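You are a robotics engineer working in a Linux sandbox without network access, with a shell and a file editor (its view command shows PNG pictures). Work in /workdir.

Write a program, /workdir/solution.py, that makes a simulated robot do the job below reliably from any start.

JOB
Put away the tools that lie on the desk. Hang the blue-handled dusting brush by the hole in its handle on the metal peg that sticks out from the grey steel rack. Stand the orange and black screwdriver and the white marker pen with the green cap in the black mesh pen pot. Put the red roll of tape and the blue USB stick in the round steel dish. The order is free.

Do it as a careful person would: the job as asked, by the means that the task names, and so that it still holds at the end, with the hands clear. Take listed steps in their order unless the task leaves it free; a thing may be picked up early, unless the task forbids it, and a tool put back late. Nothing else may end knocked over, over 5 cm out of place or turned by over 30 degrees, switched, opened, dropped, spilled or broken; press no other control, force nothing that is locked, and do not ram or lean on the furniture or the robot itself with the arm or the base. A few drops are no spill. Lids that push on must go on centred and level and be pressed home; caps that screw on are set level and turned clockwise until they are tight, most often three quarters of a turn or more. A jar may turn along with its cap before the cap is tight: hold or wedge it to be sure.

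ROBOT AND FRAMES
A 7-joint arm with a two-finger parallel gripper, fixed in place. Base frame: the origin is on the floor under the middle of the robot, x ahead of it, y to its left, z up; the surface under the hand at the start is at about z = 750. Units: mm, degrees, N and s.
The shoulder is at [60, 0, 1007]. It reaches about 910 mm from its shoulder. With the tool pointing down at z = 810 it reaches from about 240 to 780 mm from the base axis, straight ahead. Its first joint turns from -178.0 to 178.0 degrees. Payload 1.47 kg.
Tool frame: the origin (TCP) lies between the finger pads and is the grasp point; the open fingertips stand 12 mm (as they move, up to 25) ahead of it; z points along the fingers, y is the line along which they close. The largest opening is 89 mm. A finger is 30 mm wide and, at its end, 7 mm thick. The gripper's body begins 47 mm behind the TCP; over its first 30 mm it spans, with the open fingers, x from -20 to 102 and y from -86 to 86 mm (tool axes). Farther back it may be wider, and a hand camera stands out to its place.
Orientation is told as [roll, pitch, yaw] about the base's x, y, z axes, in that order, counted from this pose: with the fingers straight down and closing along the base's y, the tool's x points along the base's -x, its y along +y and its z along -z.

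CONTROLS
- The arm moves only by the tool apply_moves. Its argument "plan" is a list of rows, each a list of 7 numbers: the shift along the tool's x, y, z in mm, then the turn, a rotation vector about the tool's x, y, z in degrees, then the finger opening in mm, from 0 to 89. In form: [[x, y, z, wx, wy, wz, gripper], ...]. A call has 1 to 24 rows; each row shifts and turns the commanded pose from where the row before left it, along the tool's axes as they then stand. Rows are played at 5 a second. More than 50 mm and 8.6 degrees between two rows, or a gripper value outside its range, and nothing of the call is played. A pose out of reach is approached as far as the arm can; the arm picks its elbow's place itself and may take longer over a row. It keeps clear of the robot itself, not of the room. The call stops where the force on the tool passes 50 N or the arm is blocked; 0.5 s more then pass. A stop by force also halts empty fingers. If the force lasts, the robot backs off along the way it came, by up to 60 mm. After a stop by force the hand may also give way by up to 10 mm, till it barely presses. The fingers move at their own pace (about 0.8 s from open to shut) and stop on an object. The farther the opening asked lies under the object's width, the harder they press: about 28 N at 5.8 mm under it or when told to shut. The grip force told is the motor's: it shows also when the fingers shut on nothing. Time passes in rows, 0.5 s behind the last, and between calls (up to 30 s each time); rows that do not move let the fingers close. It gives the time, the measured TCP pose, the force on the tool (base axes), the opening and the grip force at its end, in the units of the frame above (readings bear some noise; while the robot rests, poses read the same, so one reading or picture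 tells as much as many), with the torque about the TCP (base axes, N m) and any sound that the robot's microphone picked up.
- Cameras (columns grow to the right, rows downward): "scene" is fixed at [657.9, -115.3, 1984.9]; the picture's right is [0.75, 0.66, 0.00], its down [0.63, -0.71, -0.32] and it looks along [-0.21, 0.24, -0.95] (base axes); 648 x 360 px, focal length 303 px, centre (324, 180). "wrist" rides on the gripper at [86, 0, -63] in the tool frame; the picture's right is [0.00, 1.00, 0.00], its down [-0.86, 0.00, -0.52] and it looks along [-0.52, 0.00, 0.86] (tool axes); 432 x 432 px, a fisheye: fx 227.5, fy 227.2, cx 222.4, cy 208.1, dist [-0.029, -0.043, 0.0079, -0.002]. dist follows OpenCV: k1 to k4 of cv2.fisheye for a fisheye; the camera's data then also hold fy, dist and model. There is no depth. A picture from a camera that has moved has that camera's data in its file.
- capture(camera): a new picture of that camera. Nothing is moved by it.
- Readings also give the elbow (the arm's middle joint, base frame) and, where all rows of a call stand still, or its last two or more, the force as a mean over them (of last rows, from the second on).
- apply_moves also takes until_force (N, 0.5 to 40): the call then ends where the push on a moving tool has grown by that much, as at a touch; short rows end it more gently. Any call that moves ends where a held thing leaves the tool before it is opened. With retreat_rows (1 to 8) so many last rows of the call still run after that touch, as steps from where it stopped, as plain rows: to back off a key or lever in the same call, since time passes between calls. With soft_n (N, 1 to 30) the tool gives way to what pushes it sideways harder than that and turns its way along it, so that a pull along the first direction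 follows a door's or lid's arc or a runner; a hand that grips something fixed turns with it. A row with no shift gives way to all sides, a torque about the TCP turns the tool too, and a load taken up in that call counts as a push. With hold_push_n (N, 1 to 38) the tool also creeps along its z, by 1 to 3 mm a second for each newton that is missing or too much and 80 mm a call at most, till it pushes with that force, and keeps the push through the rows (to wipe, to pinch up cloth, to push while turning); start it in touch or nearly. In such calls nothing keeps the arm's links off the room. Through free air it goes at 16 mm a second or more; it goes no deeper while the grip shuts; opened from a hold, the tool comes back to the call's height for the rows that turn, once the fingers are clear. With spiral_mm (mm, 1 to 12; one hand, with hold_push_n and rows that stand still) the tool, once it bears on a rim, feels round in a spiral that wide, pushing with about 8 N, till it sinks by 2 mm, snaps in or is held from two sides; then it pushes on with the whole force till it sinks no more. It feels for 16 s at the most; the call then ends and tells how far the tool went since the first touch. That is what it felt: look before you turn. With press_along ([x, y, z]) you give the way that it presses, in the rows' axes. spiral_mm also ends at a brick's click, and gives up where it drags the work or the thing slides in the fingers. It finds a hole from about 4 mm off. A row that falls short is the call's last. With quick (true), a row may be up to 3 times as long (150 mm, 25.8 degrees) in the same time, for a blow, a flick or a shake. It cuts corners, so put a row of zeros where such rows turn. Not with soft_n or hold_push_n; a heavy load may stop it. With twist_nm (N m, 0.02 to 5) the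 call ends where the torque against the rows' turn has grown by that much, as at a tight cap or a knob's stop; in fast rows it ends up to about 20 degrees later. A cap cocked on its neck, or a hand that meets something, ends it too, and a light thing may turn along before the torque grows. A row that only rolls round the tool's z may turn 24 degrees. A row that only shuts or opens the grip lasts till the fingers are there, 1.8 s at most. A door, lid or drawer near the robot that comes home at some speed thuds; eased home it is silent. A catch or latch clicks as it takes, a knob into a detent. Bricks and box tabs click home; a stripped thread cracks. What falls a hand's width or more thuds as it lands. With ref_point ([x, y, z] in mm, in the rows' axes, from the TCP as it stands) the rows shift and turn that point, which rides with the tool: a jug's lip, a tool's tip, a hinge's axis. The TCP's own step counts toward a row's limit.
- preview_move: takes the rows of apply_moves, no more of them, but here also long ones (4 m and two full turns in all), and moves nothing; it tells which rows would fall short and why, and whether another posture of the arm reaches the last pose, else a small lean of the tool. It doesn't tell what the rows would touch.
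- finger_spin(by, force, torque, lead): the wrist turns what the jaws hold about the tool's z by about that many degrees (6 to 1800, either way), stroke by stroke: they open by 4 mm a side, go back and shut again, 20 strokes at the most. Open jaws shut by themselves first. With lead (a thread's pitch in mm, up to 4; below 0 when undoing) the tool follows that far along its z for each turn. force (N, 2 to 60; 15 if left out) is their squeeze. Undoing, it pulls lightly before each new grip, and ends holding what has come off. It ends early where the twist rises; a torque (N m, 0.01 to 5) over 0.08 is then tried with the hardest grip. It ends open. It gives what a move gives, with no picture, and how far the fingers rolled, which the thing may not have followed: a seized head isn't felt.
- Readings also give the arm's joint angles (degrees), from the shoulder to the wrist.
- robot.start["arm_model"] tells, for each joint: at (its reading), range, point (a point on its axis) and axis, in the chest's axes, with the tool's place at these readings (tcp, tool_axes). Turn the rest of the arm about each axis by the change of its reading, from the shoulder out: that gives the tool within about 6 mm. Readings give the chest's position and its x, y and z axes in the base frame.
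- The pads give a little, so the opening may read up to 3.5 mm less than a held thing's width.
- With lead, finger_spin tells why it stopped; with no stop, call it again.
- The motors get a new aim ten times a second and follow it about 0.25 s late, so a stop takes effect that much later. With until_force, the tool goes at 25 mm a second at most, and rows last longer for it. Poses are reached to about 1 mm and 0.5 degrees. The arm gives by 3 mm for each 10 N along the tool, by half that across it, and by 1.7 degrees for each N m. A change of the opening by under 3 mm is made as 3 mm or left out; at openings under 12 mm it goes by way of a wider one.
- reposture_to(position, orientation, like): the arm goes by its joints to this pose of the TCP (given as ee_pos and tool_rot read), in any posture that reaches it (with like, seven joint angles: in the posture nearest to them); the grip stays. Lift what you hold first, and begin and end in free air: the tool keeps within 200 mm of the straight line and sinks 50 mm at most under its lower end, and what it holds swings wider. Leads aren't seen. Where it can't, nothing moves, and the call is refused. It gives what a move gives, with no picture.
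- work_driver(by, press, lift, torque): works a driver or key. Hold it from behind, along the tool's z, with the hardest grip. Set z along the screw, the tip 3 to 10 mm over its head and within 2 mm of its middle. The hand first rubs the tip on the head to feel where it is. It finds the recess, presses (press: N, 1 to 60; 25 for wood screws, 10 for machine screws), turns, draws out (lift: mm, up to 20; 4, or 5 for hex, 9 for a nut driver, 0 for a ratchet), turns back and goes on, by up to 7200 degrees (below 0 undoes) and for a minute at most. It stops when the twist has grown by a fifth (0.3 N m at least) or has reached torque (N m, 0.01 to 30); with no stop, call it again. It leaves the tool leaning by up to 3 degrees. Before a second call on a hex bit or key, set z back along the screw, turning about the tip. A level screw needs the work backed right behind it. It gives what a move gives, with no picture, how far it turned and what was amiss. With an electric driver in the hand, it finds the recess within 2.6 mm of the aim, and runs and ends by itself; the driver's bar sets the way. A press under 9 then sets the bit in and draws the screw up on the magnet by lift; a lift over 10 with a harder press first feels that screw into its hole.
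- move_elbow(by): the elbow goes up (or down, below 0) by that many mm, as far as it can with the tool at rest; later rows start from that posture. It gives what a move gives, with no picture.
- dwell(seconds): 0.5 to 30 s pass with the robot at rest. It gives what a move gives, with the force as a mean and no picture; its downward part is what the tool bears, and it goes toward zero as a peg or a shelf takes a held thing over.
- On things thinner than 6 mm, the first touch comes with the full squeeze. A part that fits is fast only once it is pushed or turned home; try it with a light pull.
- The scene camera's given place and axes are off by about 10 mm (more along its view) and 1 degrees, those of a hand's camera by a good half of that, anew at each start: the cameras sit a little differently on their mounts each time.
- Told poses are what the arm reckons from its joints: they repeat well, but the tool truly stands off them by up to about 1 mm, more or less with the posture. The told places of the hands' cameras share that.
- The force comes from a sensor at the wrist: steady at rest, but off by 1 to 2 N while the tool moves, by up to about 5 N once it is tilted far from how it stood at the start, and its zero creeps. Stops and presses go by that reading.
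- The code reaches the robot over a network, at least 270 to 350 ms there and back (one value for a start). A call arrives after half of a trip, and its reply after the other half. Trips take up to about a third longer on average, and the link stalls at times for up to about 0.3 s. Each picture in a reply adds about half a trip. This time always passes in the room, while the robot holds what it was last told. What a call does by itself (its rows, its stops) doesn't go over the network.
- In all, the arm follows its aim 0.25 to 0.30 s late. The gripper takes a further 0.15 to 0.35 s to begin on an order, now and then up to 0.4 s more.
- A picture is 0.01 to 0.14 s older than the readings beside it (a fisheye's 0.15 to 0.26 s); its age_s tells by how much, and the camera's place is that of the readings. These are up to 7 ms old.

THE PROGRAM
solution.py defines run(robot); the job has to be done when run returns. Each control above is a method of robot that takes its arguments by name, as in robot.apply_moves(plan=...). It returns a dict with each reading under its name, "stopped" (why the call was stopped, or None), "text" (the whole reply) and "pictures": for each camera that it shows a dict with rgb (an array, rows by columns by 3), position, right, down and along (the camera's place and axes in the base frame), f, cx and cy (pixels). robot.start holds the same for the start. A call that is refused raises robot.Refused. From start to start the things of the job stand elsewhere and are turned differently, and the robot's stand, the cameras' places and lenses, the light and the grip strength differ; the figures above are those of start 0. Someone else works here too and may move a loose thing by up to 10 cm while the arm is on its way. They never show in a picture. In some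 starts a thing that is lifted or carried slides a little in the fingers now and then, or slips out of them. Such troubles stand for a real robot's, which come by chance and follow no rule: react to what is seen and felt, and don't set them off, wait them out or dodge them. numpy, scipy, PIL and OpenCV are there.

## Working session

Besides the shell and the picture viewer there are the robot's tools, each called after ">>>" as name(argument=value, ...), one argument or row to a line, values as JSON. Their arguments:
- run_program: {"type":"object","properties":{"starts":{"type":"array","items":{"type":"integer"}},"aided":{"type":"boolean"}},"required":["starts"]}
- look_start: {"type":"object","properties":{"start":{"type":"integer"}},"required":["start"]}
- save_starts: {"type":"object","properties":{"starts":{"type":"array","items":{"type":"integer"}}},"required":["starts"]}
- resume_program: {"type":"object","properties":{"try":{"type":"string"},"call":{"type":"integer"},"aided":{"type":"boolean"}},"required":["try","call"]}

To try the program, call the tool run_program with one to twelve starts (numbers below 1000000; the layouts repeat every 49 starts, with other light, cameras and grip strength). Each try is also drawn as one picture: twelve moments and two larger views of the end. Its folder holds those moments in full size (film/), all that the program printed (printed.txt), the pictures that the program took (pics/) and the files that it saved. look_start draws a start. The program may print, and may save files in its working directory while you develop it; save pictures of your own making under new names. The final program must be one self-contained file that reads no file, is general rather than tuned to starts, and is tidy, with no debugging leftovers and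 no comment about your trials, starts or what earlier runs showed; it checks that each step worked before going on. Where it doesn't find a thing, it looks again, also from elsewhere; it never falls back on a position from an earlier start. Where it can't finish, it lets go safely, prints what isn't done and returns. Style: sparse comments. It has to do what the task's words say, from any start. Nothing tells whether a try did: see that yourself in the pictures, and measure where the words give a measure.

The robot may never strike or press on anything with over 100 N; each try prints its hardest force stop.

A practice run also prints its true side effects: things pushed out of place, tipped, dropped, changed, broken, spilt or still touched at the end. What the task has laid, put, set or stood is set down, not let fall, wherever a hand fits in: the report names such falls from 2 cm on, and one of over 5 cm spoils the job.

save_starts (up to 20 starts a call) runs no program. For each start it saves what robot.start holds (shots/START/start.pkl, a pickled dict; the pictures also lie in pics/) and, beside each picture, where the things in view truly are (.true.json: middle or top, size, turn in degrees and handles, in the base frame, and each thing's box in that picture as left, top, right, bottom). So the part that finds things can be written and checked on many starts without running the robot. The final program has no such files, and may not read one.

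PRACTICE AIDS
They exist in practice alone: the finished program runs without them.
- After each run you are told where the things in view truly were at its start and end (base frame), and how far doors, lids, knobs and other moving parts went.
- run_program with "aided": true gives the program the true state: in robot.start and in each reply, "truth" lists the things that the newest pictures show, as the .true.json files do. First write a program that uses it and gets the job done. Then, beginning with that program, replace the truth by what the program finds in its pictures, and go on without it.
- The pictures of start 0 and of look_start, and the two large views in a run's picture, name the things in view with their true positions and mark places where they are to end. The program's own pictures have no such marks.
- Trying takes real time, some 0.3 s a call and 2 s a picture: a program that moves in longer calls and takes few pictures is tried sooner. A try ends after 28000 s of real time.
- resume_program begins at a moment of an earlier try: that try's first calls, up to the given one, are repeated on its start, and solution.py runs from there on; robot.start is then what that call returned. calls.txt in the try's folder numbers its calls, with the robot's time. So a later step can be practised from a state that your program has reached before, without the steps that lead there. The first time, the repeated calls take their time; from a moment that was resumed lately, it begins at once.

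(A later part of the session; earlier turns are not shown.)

```bash
cd /workdir && ls && wc -l p/*.py && cat p/10_base.py p/20_view.py p/25_find.py
```

```text
cam0.py
crop.py
jt.py
lib.py
mk.sh
mo.py
mont.py
nt.sh
p
pics
runs
scr.py
shots
solution.py
src
start0
t10.py
t11.py
t12.py
t13.py
t14.py
t15.py
t16.py
t17.py
t18.py
t19.py
t2.py
t20.py
t21.py
t22.py
t23.py
t24.py
t25.py
t26.py
t27.py
t28.py
t29.py
t3.py
t30.py
t31.py
t32.py
t4.py
t5.py
t6.py
t7.py
t8.py
t9.py
tab.py
th.py
tr.py
v
   81 p/10_base.py
   92 p/20_view.py
  167 p/25_find.py
   32 p/26_desk.py
   68 p/27_peg.py
   28 p/28_check.py
   88 p/30_arm.py
  168 p/40_plan.py
  463 p/50_job.py
   93 p/dev.py
   21 p/x_grip.py
   41 p/x_survey.py
 1342 total
"""Puts away the tools on the desk: brush on the peg, pens in the pot, tape and USB stick in the dish."""
import itertools

import cv2
import numpy as np
from scipy import ndimage
from scipy.optimize import least_squares
from scipy.spatial.transform import Rotation

DESK = 750.0
UP = np.array([0.0, 0.0, 1.0])
SHOULDER = np.array([60.0, 0.0, 1007.0])
CAMERA_AT = np.array([86.2, 0.0, -63.2])
CAMERA_AXES = Rotation.from_euler("xyz", [-31.05, 0, 90], degrees=True).as_matrix()
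OPEN = 89.0


class Failed(Exception):
    """A step did not work."""


# ---------------------------------------------------------------- geometry

def unit(v):
    v = np.asarray(v, float)
    return v / np.linalg.norm(v)


def turn(vector):
    return Rotation.from_rotvec(vector, degrees=True).as_matrix()


def turn_vector(matrix):
    return Rotation.from_matrix(matrix).as_rotvec(degrees=True)


def level(angle):
    a = np.radians(angle)
    return np.stack([np.cos(a), np.sin(a), np.zeros_like(a)], -1)


def bearing(v):
    return np.degrees(np.arctan2(v[1], v[0]))


def wrap(angle):
    return (angle + 180) % 360 - 180


def at_height(p, z):
    return np.array([p[0], p[1], z], float)


def grid(*axes):
    return np.stack(np.meshgrid(*axes, indexing="ij"), -1).reshape(-1, len(axes)).astype(float)


def attitude(heading, pitch=0.0, roll=0.0):
    """Tool axes with the camera's side towards heading; pitch swings the fingers that way too."""
    x = level(heading)
    down = np.c_[x, np.cross(-UP, x), -UP]
    return turn(x * roll) @ down @ turn([0, pitch, 0])


def split(R):
    """The tool's lean off the vertical, as a turn vector, and its heading."""
    axis = np.cross(-UP, R[:, 2])
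    lean = axis / (np.linalg.norm(axis) + 1e-12) * np.degrees(np.arccos(np.clip(-R[2, 2], -1, 1)))
    return lean, bearing(turn(-lean) @ R[:, 0])


def stretch(p, R):
    """How far from the shoulder the wrist has to be; the arm gives about 645 mm."""
    w = (p - 247 * R[:, 2] - SHOULDER) @ R
    return np.hypot(np.hypot(w[0], w[1]) - 76, w[2])


def fingertip(width):
    """How far the fingertips stand ahead of the TCP."""
    return 55 * np.sqrt(1 - (max(width / 2 - 9, 0) / 55) ** 2) - 29.9


# ---------------------------------------------------------------- pictures

def pick(image, pixels):
    return ndimage.map_coordinates(image, [pixels[..., 1], pixels[..., 0]], order=1)


class View:
    """A picture of the hand camera; mount is the camera's true offset in its own axes (mm, degrees)."""

    def __init__(self, picture, width, mount):
        self.rgb = picture["rgb"].astype(np.float32)
        self.width, self.maps = width, None
        self.focal = np.array([picture["f"], picture["fy"]])
        self.centre = np.array([picture["cx"], picture["cy"]])
        self.dist = picture["dist"]
        told = Rotation.from_matrix(np.c_[picture["right"], picture["down"], picture["along"]]).as_matrix()
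        self.axes = told @ CAMERA_AXES.T
        self.tcp = np.array(picture["position"]) - self.axes @ CAMERA_AT
        self.set_mount(mount)

    def set_mount(self, mount):
        self.p = self.tcp + self.axes @ (CAMERA_AT + CAMERA_AXES @ mount[:3])
        self.R = self.axes @ CAMERA_AXES @ turn(mount[3:])

    def to_base(self, points):
        return self.tcp + np.asarray(points, float) @ self.axes.T

    def bend(self, angle):
        a, k = angle * angle, self.dist
        return 1 + a * (k[0] + a * (k[1] + a * (k[2] + a * k[3])))

    def project(self, points):
        q = (np.asarray(points) - self.p) @ self.R
        r = np.hypot(q[..., 0], q[..., 1]) + 1e-9
        angle = np.minimum(np.arctan2(r, q[..., 2]), 1.4)
        return q[..., :2] * (angle * self.bend(angle) / r)[..., None] * self.focal + self.centre

    def ray(self, pixels):
        m = (np.asarray(pixels, float) - self.centre) / self.focal
        angle = seen = np.linalg.norm(m, axis=-1, keepdims=True) + 1e-9
        for _ in range(10):
            angle = np.minimum(seen / self.bend(angle), 1.4)
        return np.concatenate([m * np.sin(angle) / seen, np.cos(angle)], -1) @ self.R.T

    def hit(self, pixels, z):
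        d = self.ray(pixels)
        return self.p + d * (z - self.p[2]) / np.minimum(d[..., 2:], -1e-3)

    def sample(self, image, points):
        return pick(image, self.project(points))



def edges(image, pixels, normals, reach):
    """Where the image rises most along each normal, and how steeply."""
    steps = np.arange(-reach, reach + 0.01, 0.25)
    profile = pick(image, pixels[:, None] + normals[:, None] * steps[:, None])
    slope = 4 * ndimage.gaussian_filter1d(profile, 3, axis=1, order=1, mode="nearest")
    return pixels + normals * steps[slope.argmax(1)][:, None], slope.max(1)


def find_mount(views):
    """The camera's true offset, from the outline of the open fingers in front of changing backgrounds."""
    view = views[0]
    image = np.max([v.rgb.mean(2) for v in views], 0)
    y = view.width / 2 + 0.4
    lines = np.array([[(15, y + 5.4, 8.6), (15, y + 3, 8.6)], [(12, y, 8.8), (-13, y, 8.8)],
                      [(-15, y, 6), (-15, y, -16)], [(15, y + 6.4, -3), (15, y + 6.4, 7)]])
    lines = np.r_[lines, lines * [1, -1, 1]]
    points = view.to_base(np.linspace(lines[:, 0], lines[:, 1], 8, axis=1))
    along = np.gradient(view.project(points), axis=1)
    normals = along[..., ::-1] * [-1, 1] * np.sign(lines[:, :1, 1:2]) / np.linalg.norm(along, axis=2, keepdims=True)
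    points, normals = points.reshape(-1, 3), normals.reshape(-1, 2)

    shifts = grid(*[np.arange(-21, 21.1, 1.5)] * 3)
    pixels = view.project(points - (shifts @ view.R.T)[:, None])
    light = np.log(cv2.GaussianBlur(image, (0, 0), 1) + 10)
    contrast = np.clip(pick(light, pixels + 2.5 * normals) - pick(light, pixels - 2.5 * normals), -0.5, 0.6)
    mount = np.r_[shifts[contrast.mean(1).argmax()], 0, 0, 0]

    def misfit(m):
        view.set_mount(m)
        return np.r_[((view.project(points) - found) * normals).sum(1), 3 * m[3:]]

    for reach in (4, 2.5, 2):
        view.set_mount(mount)
        found, _ = edges(image, view.project(points), normals, reach)
        mount = least_squares(misfit, mount, loss="soft_l1").x
    for v in views:
        v.set_mount(mount)
    return mount


# ---------------------------------------------------------------- finding things

# log(red/green), log(blue/green) and the range of log(green), all against the desk's wood
COLOURS = {
    "wood": (0.0, 0.02, -1.1, 0.4),
    "blue": (-0.47, 0.72, -0.9, 0.0),
    "light": (-0.2, 0.31, -0.5, 1.0),
    "black": (-0.15, 0.26, -3.0, -0.75),
    "orange": (0.24, -0.02, -0.7, 0.1),
    "green": (-0.65, -0.12, -0.8, 0.0),
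    "red": (0.68, 0.24, -1.3, -0.4),
}


def colour_maps(view):
    if view.maps is None:
        hue, saturation, value = cv2.split(cv2.cvtColor(view.rgb / 255, cv2.COLOR_RGB2HSV))
        woody = (abs(hue - 33) < 15) & (abs(saturation - 0.47) < 0.23) & (value > 0.35)
        wood = np.median(view.rgb[woody], 0) if woody.sum() > 300 else np.array([195, 158, 114])
        n = np.log((cv2.GaussianBlur(view.rgb, (0, 0), 0.6) + 8) / (wood + 8))
        r, g, b = n[..., 0], n[..., 1], n[..., 2]
        far = np.array([(r - g - a) ** 2 + (b - g - c) ** 2 + 0.4 * (g - np.clip(g, low, high)) ** 2
                        for a, c, low, high in COLOURS.values()])
        like = np.exp(-(far - far.min(0)) / 0.015)
        maps = dict(zip(COLOURS, like / like.sum(0)), dark=np.clip(-n.max(2) / 0.7, 0, 1))
        maps["grey"] = maps["light"] + maps["black"]
        rows, columns = np.indices(g.shape)
        seen = np.hypot(columns - view.centre[0], rows - view.centre[1]) < 210
        seen &= rows < view.project(view.to_base([38, 0, -47]))[1]
        view.maps = {name: cv2.GaussianBlur(np.float32(m * seen), (0, 0), 0.7) for name, m in maps.items()}
    return view.maps


class Patch:
    """An area of one colour at a height over the thing's foot; its outlines run anticlockwise."""

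    def __init__(self, colour, height, *outlines):
        at, ahead = [], []
        for corners in outlines:
            corners = np.r_[corners, corners[:1]] + height * UP
            way = np.r_[0, np.cumsum(np.linalg.norm(np.diff(corners[:, :2], axis=0), axis=1))]
            marks = (np.arange(28) + 0.5) * way[-1] / 28
            for store, m in ((at, marks), (ahead, marks + 0.1)):
                store.extend(np.transpose([np.interp(m, way, column) for column in corners.T]))
        self.colour, self.points = colour, np.array(at)
        self.normals = np.cross((ahead - self.points) * 10, UP)

    def contrast(self, view, origins, axes, margin):
        """How much more of the colour lies just inside the outline than just outside, for each pose and point."""
        pairs = np.r_[self.points - margin * self.normals, self.points + margin * self.normals]
        points = origins[..., None, :] + pairs @ np.swapaxes(axes, -1, -2)
        return np.subtract(*np.split(view.sample(colour_maps(view)[self.colour], points), 2, axis=-1))


def bar(*profile, arched=(0, 0)):
    """The outline of something long, from its half widths; an arched end runs over the top of a round body."""
    side = np.c_[np.array(profile, float), np.zeros(len(profile))]
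    arch = level(np.arange(30, 180, 30))
    back, front = [np.c_[np.full(5, x), r * arch[:, 0], r * arch[:, 1] * rise] for (x, r, _), rise in zip(side[[0, -1]], arched)]
    return np.r_[side * [1, -1, 1], front[::-1], side[::-1], back]


def circle(radius):
    return radius * level(np.arange(0, 360, 10))


class Kind:
    """A thing's looks, with x along its length; seed lies on its first patch, least is the match it needs."""

    def __init__(self, name, height, seed, least, patches, strict=0.0):
        self.name, self.height, self.seed, self.patches = name, height, np.array(seed, float), patches
        self.least, self.strict = least, strict
        self.outline = np.concatenate([patch.points for patch in patches]) * [1, 1, 0]
        self.round = np.ptp(self.outline[:, 0]) < 1.2 * np.ptp(self.outline[:, 1])
        self.reach = np.linalg.norm(self.outline, axis=1).max()

    def match(self, view, origins, axes, margin):
        """How well the outlines fit the picture, for each pose."""
        steps = [patch.contrast(view, origins, axes, margin) for patch in self.patches]
        fits = [np.maximum(step.mean(-1) - self.strict * step.std(-1), 0) for step in steps]
        return np.sqrt(np.array(fits) + 0.005).mean(0) ** 2


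BRUSH = Kind("brush", 17, (-30, 0, 10), 0.3, [
    Patch("blue", 10, bar((-114, 4), (-107, 12), (-85, 15.5), (-60, 13), (-35, 9), (-15, 14), (16, 24))),
    Patch("light", 17, bar((15, 24), (55, 24))),
    Patch("dark", 15, bar((55, 25), (109, 25)))])
SCREWDRIVER = Kind("screwdriver", 31, (-12, 0, 18), 0.26, [
    Patch("orange", 14, bar((-24, 12), (0, 12), arched=(1, 0.5))),
    Patch("orange", 16, bar((-103, 7), (-87, 16), arched=(0, 1))),
    Patch("dark", 15, bar((-87, 16), (-60, 16), (-24, 13), arched=(1, 1))),
    Patch("grey", 10, bar((0, 3), (98, 3)))])
MARKER = Kind("marker", 18, (28, 0, 10), 0.35, [
    Patch("green", 9, bar((22, 9.5), (69, 9), arched=(1, 0)), bar((-68, 7), (-60, 8), arched=(0, 1))),
    Patch("light", 9, bar((-60, 8.5), (20, 8.5), arched=(1, 1)))])
TAPE = Kind("tape", 19, (25, 0, 19), 0.35, [
    Patch("red", 18, circle(31), circle(20)[::-1])])
STICK = Kind("USB stick", 9, (-20, 0, 7), 0.42, [
    Patch("blue", 7, bar((-29, 9), (16, 9))),
    Patch("grey", 6, bar((17, 6), (29, 6)))], strict=0.7)
POT = Kind("pen pot", 98, (39, 0, 97), 0.28, [
    Patch("dark", 97, circle(41), circle(36.5)[::-1]),
    Patch("dark", 97, circle(41)),
    Patch("black", 5, circle(40))])
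DISH = Kind("dish", 42, (0, 0, 17), 0.35, [Patch("grey", 42, circle(74))])
POT_FLOOR, DISH_FLOOR = DESK + 7, DESK + 14


class Thing:
    def __init__(self, kind, at, yaw, score=0.0):
        self.kind, self.at, self.yaw, self.score = kind, at, 0.0 if kind.round else yaw, score

    def outline(self):
        return self.at + self.kind.outline[::3] @ lying(self.yaw).T

    def columns(self):
        """Upright cylinders that cover it, as rows of x, y, top and radius."""
        kind = self.kind
        spine = np.array([[0, kind.reach]]) if kind.round else kind.outline[kind.outline[:, 1] > 0, :2]
        return np.c_[self.at + spine[:, :1] * level(self.yaw) + kind.height * UP, spine[:, 1]]


def lying(yaw):
    return np.stack([level(yaw), level(yaw + 90), level(yaw) * 0 + UP], -1)


def climb(score, start, steps, rounds=12):
    """Pattern search; score takes many rows of parameters at once."""
    best, steps = np.array(start, float), np.array(steps, float)
    moves = grid(*[(0, -1, 1) if step else (0,) for step in steps])
    for _ in range(rounds):
        values = score(best + moves * steps)
        best = best + moves[values.argmax()] * steps
        steps = steps if values.argmax() else steps / 2
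    return best, values.max()


def find(view, kind, allowed, floor=DESK):
    """The best match for a thing that lies at an allowed place, or None."""
    pixels = np.argwhere(colour_maps(view)[kind.patches[0].colour] > 0.4)[:, ::-1]
    seeds = np.unique(np.round(view.hit(pixels, floor + kind.seed[2])[:, :2] / 4), axis=0) * 4
    seeds = seeds[allowed(np.c_[seeds, np.full(len(seeds), floor)]) & (np.hypot(*(seeds - view.p[:2]).T) < 500)]
    if not len(seeds):
        return None
    yaws = np.arange(0, 360, 90 if kind.round else 7.5)

    def origins(poses):
        return np.c_[poses[:, :2], np.full(len(poses), floor)] - kind.seed[0] * level(poses[:, 2])

    def fit(poses, margin):
        return kind.match(view, origins(poses), lying(poses[:, 2]), margin)

    poses = np.concatenate([np.c_[seeds, np.full(len(seeds), yaw)] for yaw in yaws])
    scores = np.concatenate([fit(part, 4) for part in np.split(poses, len(yaws))])
    best = None
    for _ in range(4):
        pose = poses[scores.argmax()]
        scores[np.linalg.norm(origins(poses) - origins(pose[None]), axis=1) < 12] = -1
        spin = 0 if kind.round else 1
        pose, _ = climb(lambda q: fit(q, 3), pose, (2, 2, 3 * spin), 6)
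        pixel = np.linalg.norm(origins(pose[None]) - view.p) / view.focal[0]
        pose, score = climb(lambda q: fit(q, 1.2 * pixel) + fit(q, 2 * pixel), pose, (1, 1, spin))
        if best is None or score / 2 > best.score:
            best = Thing(kind, origins(pose[None])[0], pose[2], score / 2)
    return best if best.score > kind.least else None
```

```bash
cd /workdir && cat p/26_desk.py p/27_peg.py p/28_check.py
```

```text
class Desk:
    """The desk's front left corner and edges, from where a picture shows its wood."""

    def __init__(self, view):
        wood = grid(np.arange(-300, 1100, 4), np.arange(-900, 1000, 4), [DESK])
        wood = wood[np.hypot(wood[:, 0], wood[:, 1]) < 1000]
        bright = colour_maps(view)["wood"] * (colour_maps(view)["dark"] < 0.4)
        wood = wood[view.sample(bright, wood) > 0.7]
        if len(wood) < 2000:
            raise Failed("the desk is not in view")

        def edge(distances):
            counts, marks = np.histogram(distances, np.arange(-1000, 1000, 2))
            rise = np.convolve(counts, [1] * 10 + [-1] * 10, "same")
            return rise.max(), marks[rise.argmax()]

        fronts = {angle: edge(wood @ level(angle)) for angle in np.arange(-90, 120, 0.5)}
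        self.heading = max(fronts, key=lambda angle: fronts[angle][0] * (fronts[angle][1] > 100))
        self.axes = np.array([level(self.heading - 90), level(self.heading), UP])
        front = fronts[self.heading][1]
        left = edge(wood[wood @ self.axes[1] < front + 400] @ self.axes[0])[1]
        self.corner = [left, front, 0] @ self.axes

    def at(self, places):
        """Base coordinates of places given as along the front edge, inward and height."""
        return self.corner + np.asarray(places, float) @ self.axes

    def holds(self, points, depth):
        along, inward, _ = ((points - self.corner) @ self.axes.T).T
        return (along > -20) & (along < 900) & (inward > -20) & (inward < depth)


def thin_and_bright(view, size):
    light = cv2.GaussianBlur(view.rgb.mean(2), (0, 0), 0.8)
    tops = cv2.morphologyEx(light, cv2.MORPH_TOPHAT, cv2.getStructuringElement(cv2.MORPH_ELLIPSE, (size, size)))
    return cv2.GaussianBlur(tops, (0, 0), 1.5) / np.median(light[light > 15])


def find_peg(views, places, inward):
    """The place where all views show the bright, upturned end of a rod that runs inward from it."""
    maps = [thin_and_bright(view, 17) for view in views]
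    rod = np.array([a * inward - min(a, 18) * UP for a in range(8, 72, 8)])

    def fit(tips):
        ends = [view.sample(m, tips) for view, m in zip(views, maps)]
        rods = [np.sqrt(view.sample(m, tips[:, None] + rod)).mean(1) ** 2 for view, m in zip(views, maps)]
        return np.sqrt(np.prod(ends, 0) * np.prod(rods, 0)) ** (1 / len(views))

    ends = np.min([view.sample(m, places) for view, m in zip(views, maps)], 0)
    places = places[np.argsort(ends)[-3000:]]
    return climb(fit, places[fit(places).argmax()], (2, 2, 2))


def find_peg_end(views, guess):
    """The middle of the peg's end face, from close views that face it."""
    axes = views[0].axes
    ring = level(np.arange(0, 360, 10)) @ axes.T

    def fit(shifts):
        middles = guess + (shifts @ axes.T)[:, None]
        steps = [view.sample(view.rgb[..., 2], middles + 3.4 * ring) - view.sample(view.rgb[..., 2], middles + 4.5 * ring)
                 for view in views]
        return np.sqrt(np.maximum(steps, 0)).mean((0, 2))

    shifts = grid(np.arange(-9, 9.1, 0.6), np.arange(-9, 9.1, 0.6), np.arange(-12, 14.1, 1.3))
    shift, score = climb(fit, shifts[fit(shifts).argmax()], (0.3, 0.3, 0.6))
    return guess + axes @ shift, score


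def find_hole(view):
    """The middle of the hole on the near face of the held brush, in the tool's axes."""
    side = np.array([(-35, 14.6), (-30, 15.25), (-25, 15.6), (-20, 15.65), (-15, 15.55), (-10, 15.3), (-5, 14.6),
                     (0, 13.8), (4, 12.7), (8, 10.6), (11.3, 6.8)])
    rim = np.r_[side * [1, -1], [(13.3, 0)], side[::-1]]
    ring = level(np.arange(0, 360, 15))
    points = np.r_[np.c_[rim, np.full(len(rim), 7)], 4.25 * ring]
    normals = np.cross(np.c_[np.gradient(rim, axis=0), np.zeros(len(rim))], UP)
    normals = np.r_[normals / np.linalg.norm(normals, axis=1, keepdims=True), -ring]
    image = view.rgb[..., 0] - view.rgb[..., 2]

    def pixels(poses, margin=0.0):
        """A brush that has shifted has swung about the finger pads."""
        swing = np.arctan2(10.5 - poses[:, 2], poses[:, 0])
        axes = Rotation.from_euler("zy", np.c_[np.radians(poses[:, 3]), swing]).as_matrix()
        return view.project(view.to_base(poses[:, None, :3] + (points + margin * normals) @ axes.swapaxes(1, 2)))

    poses = grid(np.arange(40, 86, 1.2), np.arange(-5, 5.1, 1), np.arange(-14, 40, 2), [0])
    steps = np.clip(pick(image, pixels(poses, 1.3)) - pick(image, pixels(poses, -1.3)), -20, 40)
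    pose = poses[steps.mean(1).argmax()]
    for reach in (4, 3, 2):
        at, out = pixels(pose[None])[0], pixels(pose[None], 1)[0]
        out = (out - at) / np.linalg.norm(out - at, axis=1, keepdims=True)
        found, strength = edges(image, at, out, reach)
        fit = least_squares(lambda q: ((pixels(q[None])[0] - found) * out).sum(1), pose, loss="cauchy", f_scale=0.4)
        pose = fit.x
    if np.median(abs(fit.fun)) > 0.5 or np.median(strength[len(rim):]) < 4:
        raise Failed("the hole in the brush is not in view")
    return pose[:3] + [1.3, 0, 0]


def hangs(view, tip, desk):
    """Whether the picture shows the brush's handle hanging from the peg with that tip."""
    plumb = np.c_[-UP, desk.axes[0], -desk.axes[1]]

    def fit(poses):
        axes = plumb @ Rotation.from_euler("zy", poses[:, 3:] * [1, -1], degrees=True).as_matrix()
        holes = tip + poses[:, :3] @ desk.axes
        return BRUSH.patches[0].contrast(view, holes + axes @ [102, 0, -9], axes, 3).mean(-1)

    return fit(grid((-4, 0, 4), np.arange(5, 76, 5), (-20, -14, -8), np.arange(-15, 16, 3), np.arange(0, 46, 5))).max() > 0.45


def coloured(views, kind, places):
    """Those of the places at which all views show the thing's main colour."""
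    return places[np.min([view.sample(colour_maps(view)[kind.patches[0].colour], places) for view in views], 0) > 0.6]


def find_specks(view, centre):
    """Small bright parts on the dish's floor."""
    floor = centre + grid(np.arange(-36, 37), np.arange(-36, 37), [8]).reshape(73, 73, 3)
    light = cv2.GaussianBlur(np.log(view.rgb.mean(2) + 10), (0, 0), 1.6)
    around = [view.sample(light, floor + a) + view.sample(light, floor - a) for a in 6 * level(np.arange(0, 180, 22.5))]
    rise = view.sample(light, floor) - np.max(around, 0) / 2
    # the spun floor glints at its middle and at its edge
    rise *= abs(np.linalg.norm(floor - centre, axis=2) - 25) < 10
    return floor[(rise > 0.02) & (rise == ndimage.maximum_filter(rise, 25))]
```

```bash
cd /workdir && cat p/30_arm.py p/40_plan.py
```

```text
# ---------------------------------------------------------------- arm

class Arm:
    def __init__(self, robot):
        self.robot = robot
        self.state = robot.start
        self.opening = OPEN
        self.mount = np.zeros(6)

    @property
    def pose(self):
        R = Rotation.from_euler("xyz", self.state["tool_rot"], degrees=True).as_matrix()
        return np.array(self.state["ee_pos"], float), R * [-1, 1, -1]

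    @property
    def width(self):
        return self.state["grip_width"]

    @property
    def force(self):
        return np.array(self.state.get("mean force", self.state["contact_force"]), float)

    def route(self, goals, step, angle):
        """Poses through the goals; the hand turns the way that keeps the last joint off its limits."""
        p, R = self.pose
        lean, heading = split(R)
        roll = -self.state["joint angles"][6]
        twist = roll + wrap(heading - bearing(p - SHOULDER) - roll)
        poses = [(p, R)]
        for p1, R1 in goals:
            lean1, heading1 = split(R1)
            twist1 = wrap(heading1 - bearing(p1 - SHOULDER))
            if abs(twist1 - twist) > 300 and abs(twist1) > 150:
                twist1 = twist + wrap(twist1 - twist)
            swing = twist1 - twist + wrap(bearing(p1 - SHOULDER) - bearing(p - SHOULDER))
            count = 1 + int(max(np.linalg.norm(p1 - p) / step, np.hypot(swing, np.linalg.norm(lean1 - lean)) / angle))
            for t in np.arange(1, count + 1) / count:
                poses.append((p + t * (p1 - p), turn(lean + t * (lean1 - lean)) @ attitude(heading + t * swing)))
            p, lean, heading, twist = p1, lean1, heading1, twist1
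        return poses

    def rows(self, poses):
        return [[*((p1 - p) @ R).tolist(), *turn_vector(R.T @ R1).tolist(), self.opening]
                for (p, R), (p1, R1) in zip(poses, poses[1:])]

    def reaches(self, *goals):
        rows = self.rows(self.route(goals, 400, 45))
        return "every row is in reach" in self.robot.preview_move(plan=rows[:24])["text"]

    def play(self, rows, **options):
        for i in range(0, len(rows), 24):
            self.state = self.robot.apply_moves(plan=rows[i:i + 24], **options)
            if self.state["stopped"]:
                return False
        return True

    def still(self, count):
        return [[0, 0, 0, 0, 0, 0, self.opening]] * count

    def move(self, *goals, step=40, slack=6):
        self.play(self.rows(self.route(goals, step, 7)) + self.still(2))
        p, R = self.pose
        if np.linalg.norm(p - goals[-1][0]) > slack or np.linalg.norm(turn_vector(R.T @ goals[-1][1])) > slack / 2:
            raise Failed(f"the arm fell short ({self.state['stopped']})")

    def nudge(self, x, y, z):
        self.play([[float(x), float(y), float(z), 0, 0, 0, self.opening]] + self.still(2))

    def feel(self, shift, force):
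        """Moves straight on, slowly at the end, until it touches something; tells whether it did."""
        p, R = self.pose
        shift = np.asarray(shift, float)
        slow = p + shift * max(0, 1 - 22 / np.linalg.norm(shift))
        marks = np.r_[np.linspace(p, slow, 2 + int(np.linalg.norm(slow - p) / 10))[:-1], np.linspace(slow, p + shift, 11)]
        touched = not self.play(self.rows([(mark, R) for mark in marks]), until_force=force)
        self.play(self.still(2))
        return touched

    def grip(self, opening):
        if opening != self.opening:
            self.opening = float(opening)
            self.play(self.still(1))

    def look(self):
        self.state = self.robot.dwell(seconds=0.5)
        return View(self.robot.capture(camera="wrist")["pictures"]["wrist"], self.width, self.mount)



# ---------------------------------------------------------------- planning

def hand_points(width):
    y, tip = width / 2, fingertip(width)
    half = np.r_[grid((-15, 0, 15), (y, y + 7), (tip,)), grid((-15, 15), (y + 10,), (tip - 14, tip - 30)),
                 grid((-15, 15), (y + 26,), (tip - 44,)), grid((-20, 20), (y + 42,), (-47, -77)),
                 grid((-20, 20), (0, 30), (-47,)), grid((-40, 40), (0, 45), (-80, -130, -180, -240)),
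                 grid((50, 75, 102), (0, 25), (-47, -90))]
    return np.r_[half, half * [1, -1, 1]]


def clearance(points, columns):
    """Distance of each point from the nearest upright cylinder."""
    if not len(columns):
        return np.full(points.shape[:-1], 1000.0)
    offset = points[..., None, :] - columns[:, :3]
    return np.maximum(np.hypot(offset[..., 0], offset[..., 1]) - columns[:, 3], offset[..., 2]).min(-1)


def strain(p, R):
    """A cost that grows near the limits of the arm."""
    twist = abs(wrap(split(R)[1] - bearing(p - SHOULDER)))
    far = stretch(p, R)
    if far > 642 or twist > 172:
        return np.inf
    return max(far - 610, 0) / 15 + max(280 - far, 0) / 30 + max(twist - 120, 0) / 40


def best_first(ranked):
    return [choice for cost, choice in sorted(ranked, key=lambda entry: entry[0]) if cost < np.inf]


def camera_pose(eye, heading, pitch):
    R = attitude(heading, pitch)
    return eye - R @ CAMERA_AT, R


def overhead(point, height):
    """A pose from which the camera looks down on the point."""
    out = point - SHOULDER
    return camera_pose(at_height(point, DESK + height), bearing(out), np.clip((np.hypot(*out[:2]) - 200) / 12, 10, 33))


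class Grasp:
    """A way to hold a lying thing: where along it, how wide it is there, and how the hand is turned to it."""

    def __init__(self, kind, along, width, spare, yaw, pitch, roll=0):
        self.kind, self.along, self.width, self.opening = kind, along, width, width + 2 * spare
        self.R = attitude(yaw, pitch, roll)
        self.foot = np.array([-np.sign(along), 0, 0])
        middle = np.array([along, 0, kind.height / 2])
        aim = middle + 17 * np.sin(np.radians(pitch)) * level(yaw)
        pads = np.concatenate([grid((-15, 15), (-w / 2 - 7, w / 2 + 7), (fingertip(w),)) for w in (width, self.opening)])
        height = (1.0 if roll else 2.0) - (pads @ self.R[2]).min()
        self.p = aim + (height - aim[2]) / self.R[2, 2] * self.R[:, 2]
        self.bite = ((self.p - middle + pads[:4] @ self.R.T) @ attitude(yaw, 0, roll)[:, 2]).max()

    def pose(self, at, axes):
        """The tool's pose when the thing's foot is at that place, with those axes."""
        return at + axes @ self.p, axes @ self.R

    def on(self, thing):
        return self.pose(thing.at, lying(thing.yaw))

    def carried(self):
        """The thing's outline in the tool's axes."""
        return (self.kind.outline[::3] - self.p) @ self.R


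def grasps(kind, any_way):
    """The ways to hold a kind of thing, with what speaks against each; any_way adds those that only serve to shift it."""
    options = itertools.product
    if kind is BRUSH and any_way:
        for (along, width), spare, yaw, pitch, roll in options(
                ((-5, 38), (35, 51), (-40, 26), (-80, 31)), (10, 6), (0, 180), (0, 20, -20), (0, -12, 12)):
            cost = abs(along) / 40 + abs(pitch) / 20 + abs(roll) / 6 + (spare < 10)
            yield cost, Grasp(kind, along, width, spare, yaw, pitch, roll)
    elif kind is BRUSH:
        for spare, skew in options((11, 7), (0, -6, 6, -11, 11)):
            yield abs(skew) / 4 + (spare < 10), Grasp(kind, -40.5, 26, spare, 180 + skew, 0)
    elif kind is TAPE:
        for spare, yaw, pitch in options((10, 6), range(0, 360, 15), (12, 20, 28, 36, 0, -15)):
            yield abs(pitch - 12) / 20 + (spare < 10), Grasp(kind, 0, 62, spare, yaw, pitch)
    elif kind is STICK:
        for spare, yaw, pitch in options((10, 6), range(0, 360, 90), (12, 0, -12, 24, -24)):
            along, width = (0, 58) if yaw % 180 else (-5, 18)
            yield abs(pitch - 10) / 15 + (spare < 10) + 3 * (width > 18), Grasp(kind, along, width, spare, yaw, pitch)
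    else:
        holds = ((-58, 31),) if kind is SCREWDRIVER else ((54, 18), (-54, 18), (5, 18))[:2 + any_way]
        for (along, width), spare, side, tilt, roll in options(
                holds, (10, 5), (1, -1), (36, 26, 14, 0, -12, -26), (0, -8, 8, -15, 15, -21, 21)):
            cost = (36 - tilt) / 16 + abs(roll) / 5 + (spare < 10) + 0.7 * (side < 0) + 0.5 * (along != holds[0][0])
            if any_way or tilt > -20:
                yield cost, Grasp(kind, along, width, spare, 0 if along * side < 0 else 180, tilt * side, roll)


def grasp_cost(grasp, thing, columns):
    p, R = grasp.on(thing)
    cost = strain(p, R) + strain(p + 90 * UP, R)
    if cost == np.inf or grasp.bite < 2.4:
        return np.inf
    points = hand_points(grasp.opening)
    hand = p + points @ R.T
    room = min(clearance(hand, columns).min(), hand[points[:, 2] < -40, 2].min() - DESK - 10)
    return cost + max(14 - room, 0) / 4 + max(6 - grasp.bite, 0) / 2 if room > 1 else np.inf


def desk_places(grasp, source, desk, columns):
    """Free spots on the desk for the held thing from which it is easy to take again, best first."""
    kind, ranked = grasp.kind, []
    easy = best_first(grasps(kind, False))[0]
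    spots = desk.at(grid(np.arange(90, 640, 35), np.arange(60, 220, 35), [DESK]))
    for at, yaw in itertools.product(spots, range(0, 360, 30)):
        thing = Thing(kind, at, yaw)
        outline = thing.outline()
        room = clearance(outline, columns).min()
        if room > 20 and desk.holds(outline - 35 * (desk.axes[0] + desk.axes[1]), 225).all():
            cost = grasp_cost(grasp, thing, columns) + (0 if kind.round else grasp_cost(easy, thing, columns))
            ranked.append((cost + np.linalg.norm(at - source.at) / 150 + max(50 - room, 0) / 15, thing))
    return best_first(ranked)


def dish_places(grasp, dish, clutter):
    """Poses that lay the held thing on the dish's floor, best first."""
    centre, ranked = at_height(dish.at, DISH_FLOOR), []
    offsets = np.concatenate([radius * level(np.arange(0, 360, 10)) for radius in (14, 22, 26, 32, 37)])
    fingers = hand_points(grasp.width + 6) @ grasp.R.T + grasp.p
    points = np.r_[grasp.kind.outline[::2], fingers[fingers[:, 2] < 30]]
    for yaw in np.arange(0, 360, 15.0):
        moved = points @ lying(yaw).T + offsets[:, None]
        wall = (60 + 0.4 * np.minimum(moved[..., 2], 25) - np.hypot(moved[..., 0], moved[..., 1])).min(1)
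        gaps = clearance(moved + centre, clutter)
        costs = np.maximum(3 - wall, 0) + (np.maximum(4 - gaps, 0).sum(1) + np.maximum(5 - gaps.min(1), 0)) / 6
        costs -= np.linalg.norm(offsets, axis=1) / 15
        for i in np.argsort(costs)[:3]:
            p, R = grasp.pose(centre + offsets[i], lying(yaw))
            away = R[:, 2] @ unit(at_height(p - SHOULDER, 0))
            ranked.append((costs[i] + strain(p + 50 * UP, R) - 4 * away, (p, R)))
    return best_first(ranked)


def pot_places(grasp, pot, columns, others):
    """Poses that stand the held pen on the pot's floor, best first, each with the way down."""
    kind, ranked = grasp.kind, []
    length = (kind.outline @ grasp.foot).max()
    foot = length * grasp.foot + (9 if kind is MARKER else 5) * UP
    axis = unit(foot - [grasp.along, 0, kind.height / 2])
    hand = hand_points(grasp.width + 14)
    columns = np.r_[columns, np.c_[pot.at + 39 * level(np.arange(0, 360, 10)) + POT.height * UP, np.full(36, 3)]]
    for heading, lean, aside in itertools.product(range(0, 360, 15), (22, 16, 10), (0, -16, 16) if others else (0,)):
        across = level(heading + 90)
        axes = turn(across * (90 - lean - np.degrees(np.arcsin(-axis[2])))) @ lying(heading - bearing(axis))
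        mouth = pot.at + POT.height * UP + aside * across + 3 * level(heading)
        end = at_height(pot.at, POT_FLOOR) + aside * across + 52 * np.tan(np.radians(lean)) * level(heading)
        down = unit(end - mouth)
        p, R = grasp.pose(end - axes @ foot, axes)
        cost = strain(p, R) + strain(p - 120 * down, R) + abs(lean - 22) / 15 + split(R)[0] @ split(R)[0] / 2500
        if cost == np.inf:
            continue
        room = min(clearance(p - back * down + hand @ R.T, columns).min() for back in (0, 40))
        line = np.concatenate([end - np.arange(0, 130, 6)[:, None] * way for way in (down, axes @ axis)])
        gap = min([np.linalg.norm(line[:, None] - other, axis=2).min() for other in others], default=20)
        if room > 3:
            cost += max(14 - room, 0) / 4 + max(18 - gap, 0) / 3 - R[:, 2] @ unit(at_height(p - SHOULDER, 0))
            ranked.append((cost, (p, R, down)))
    return best_first(ranked)
```

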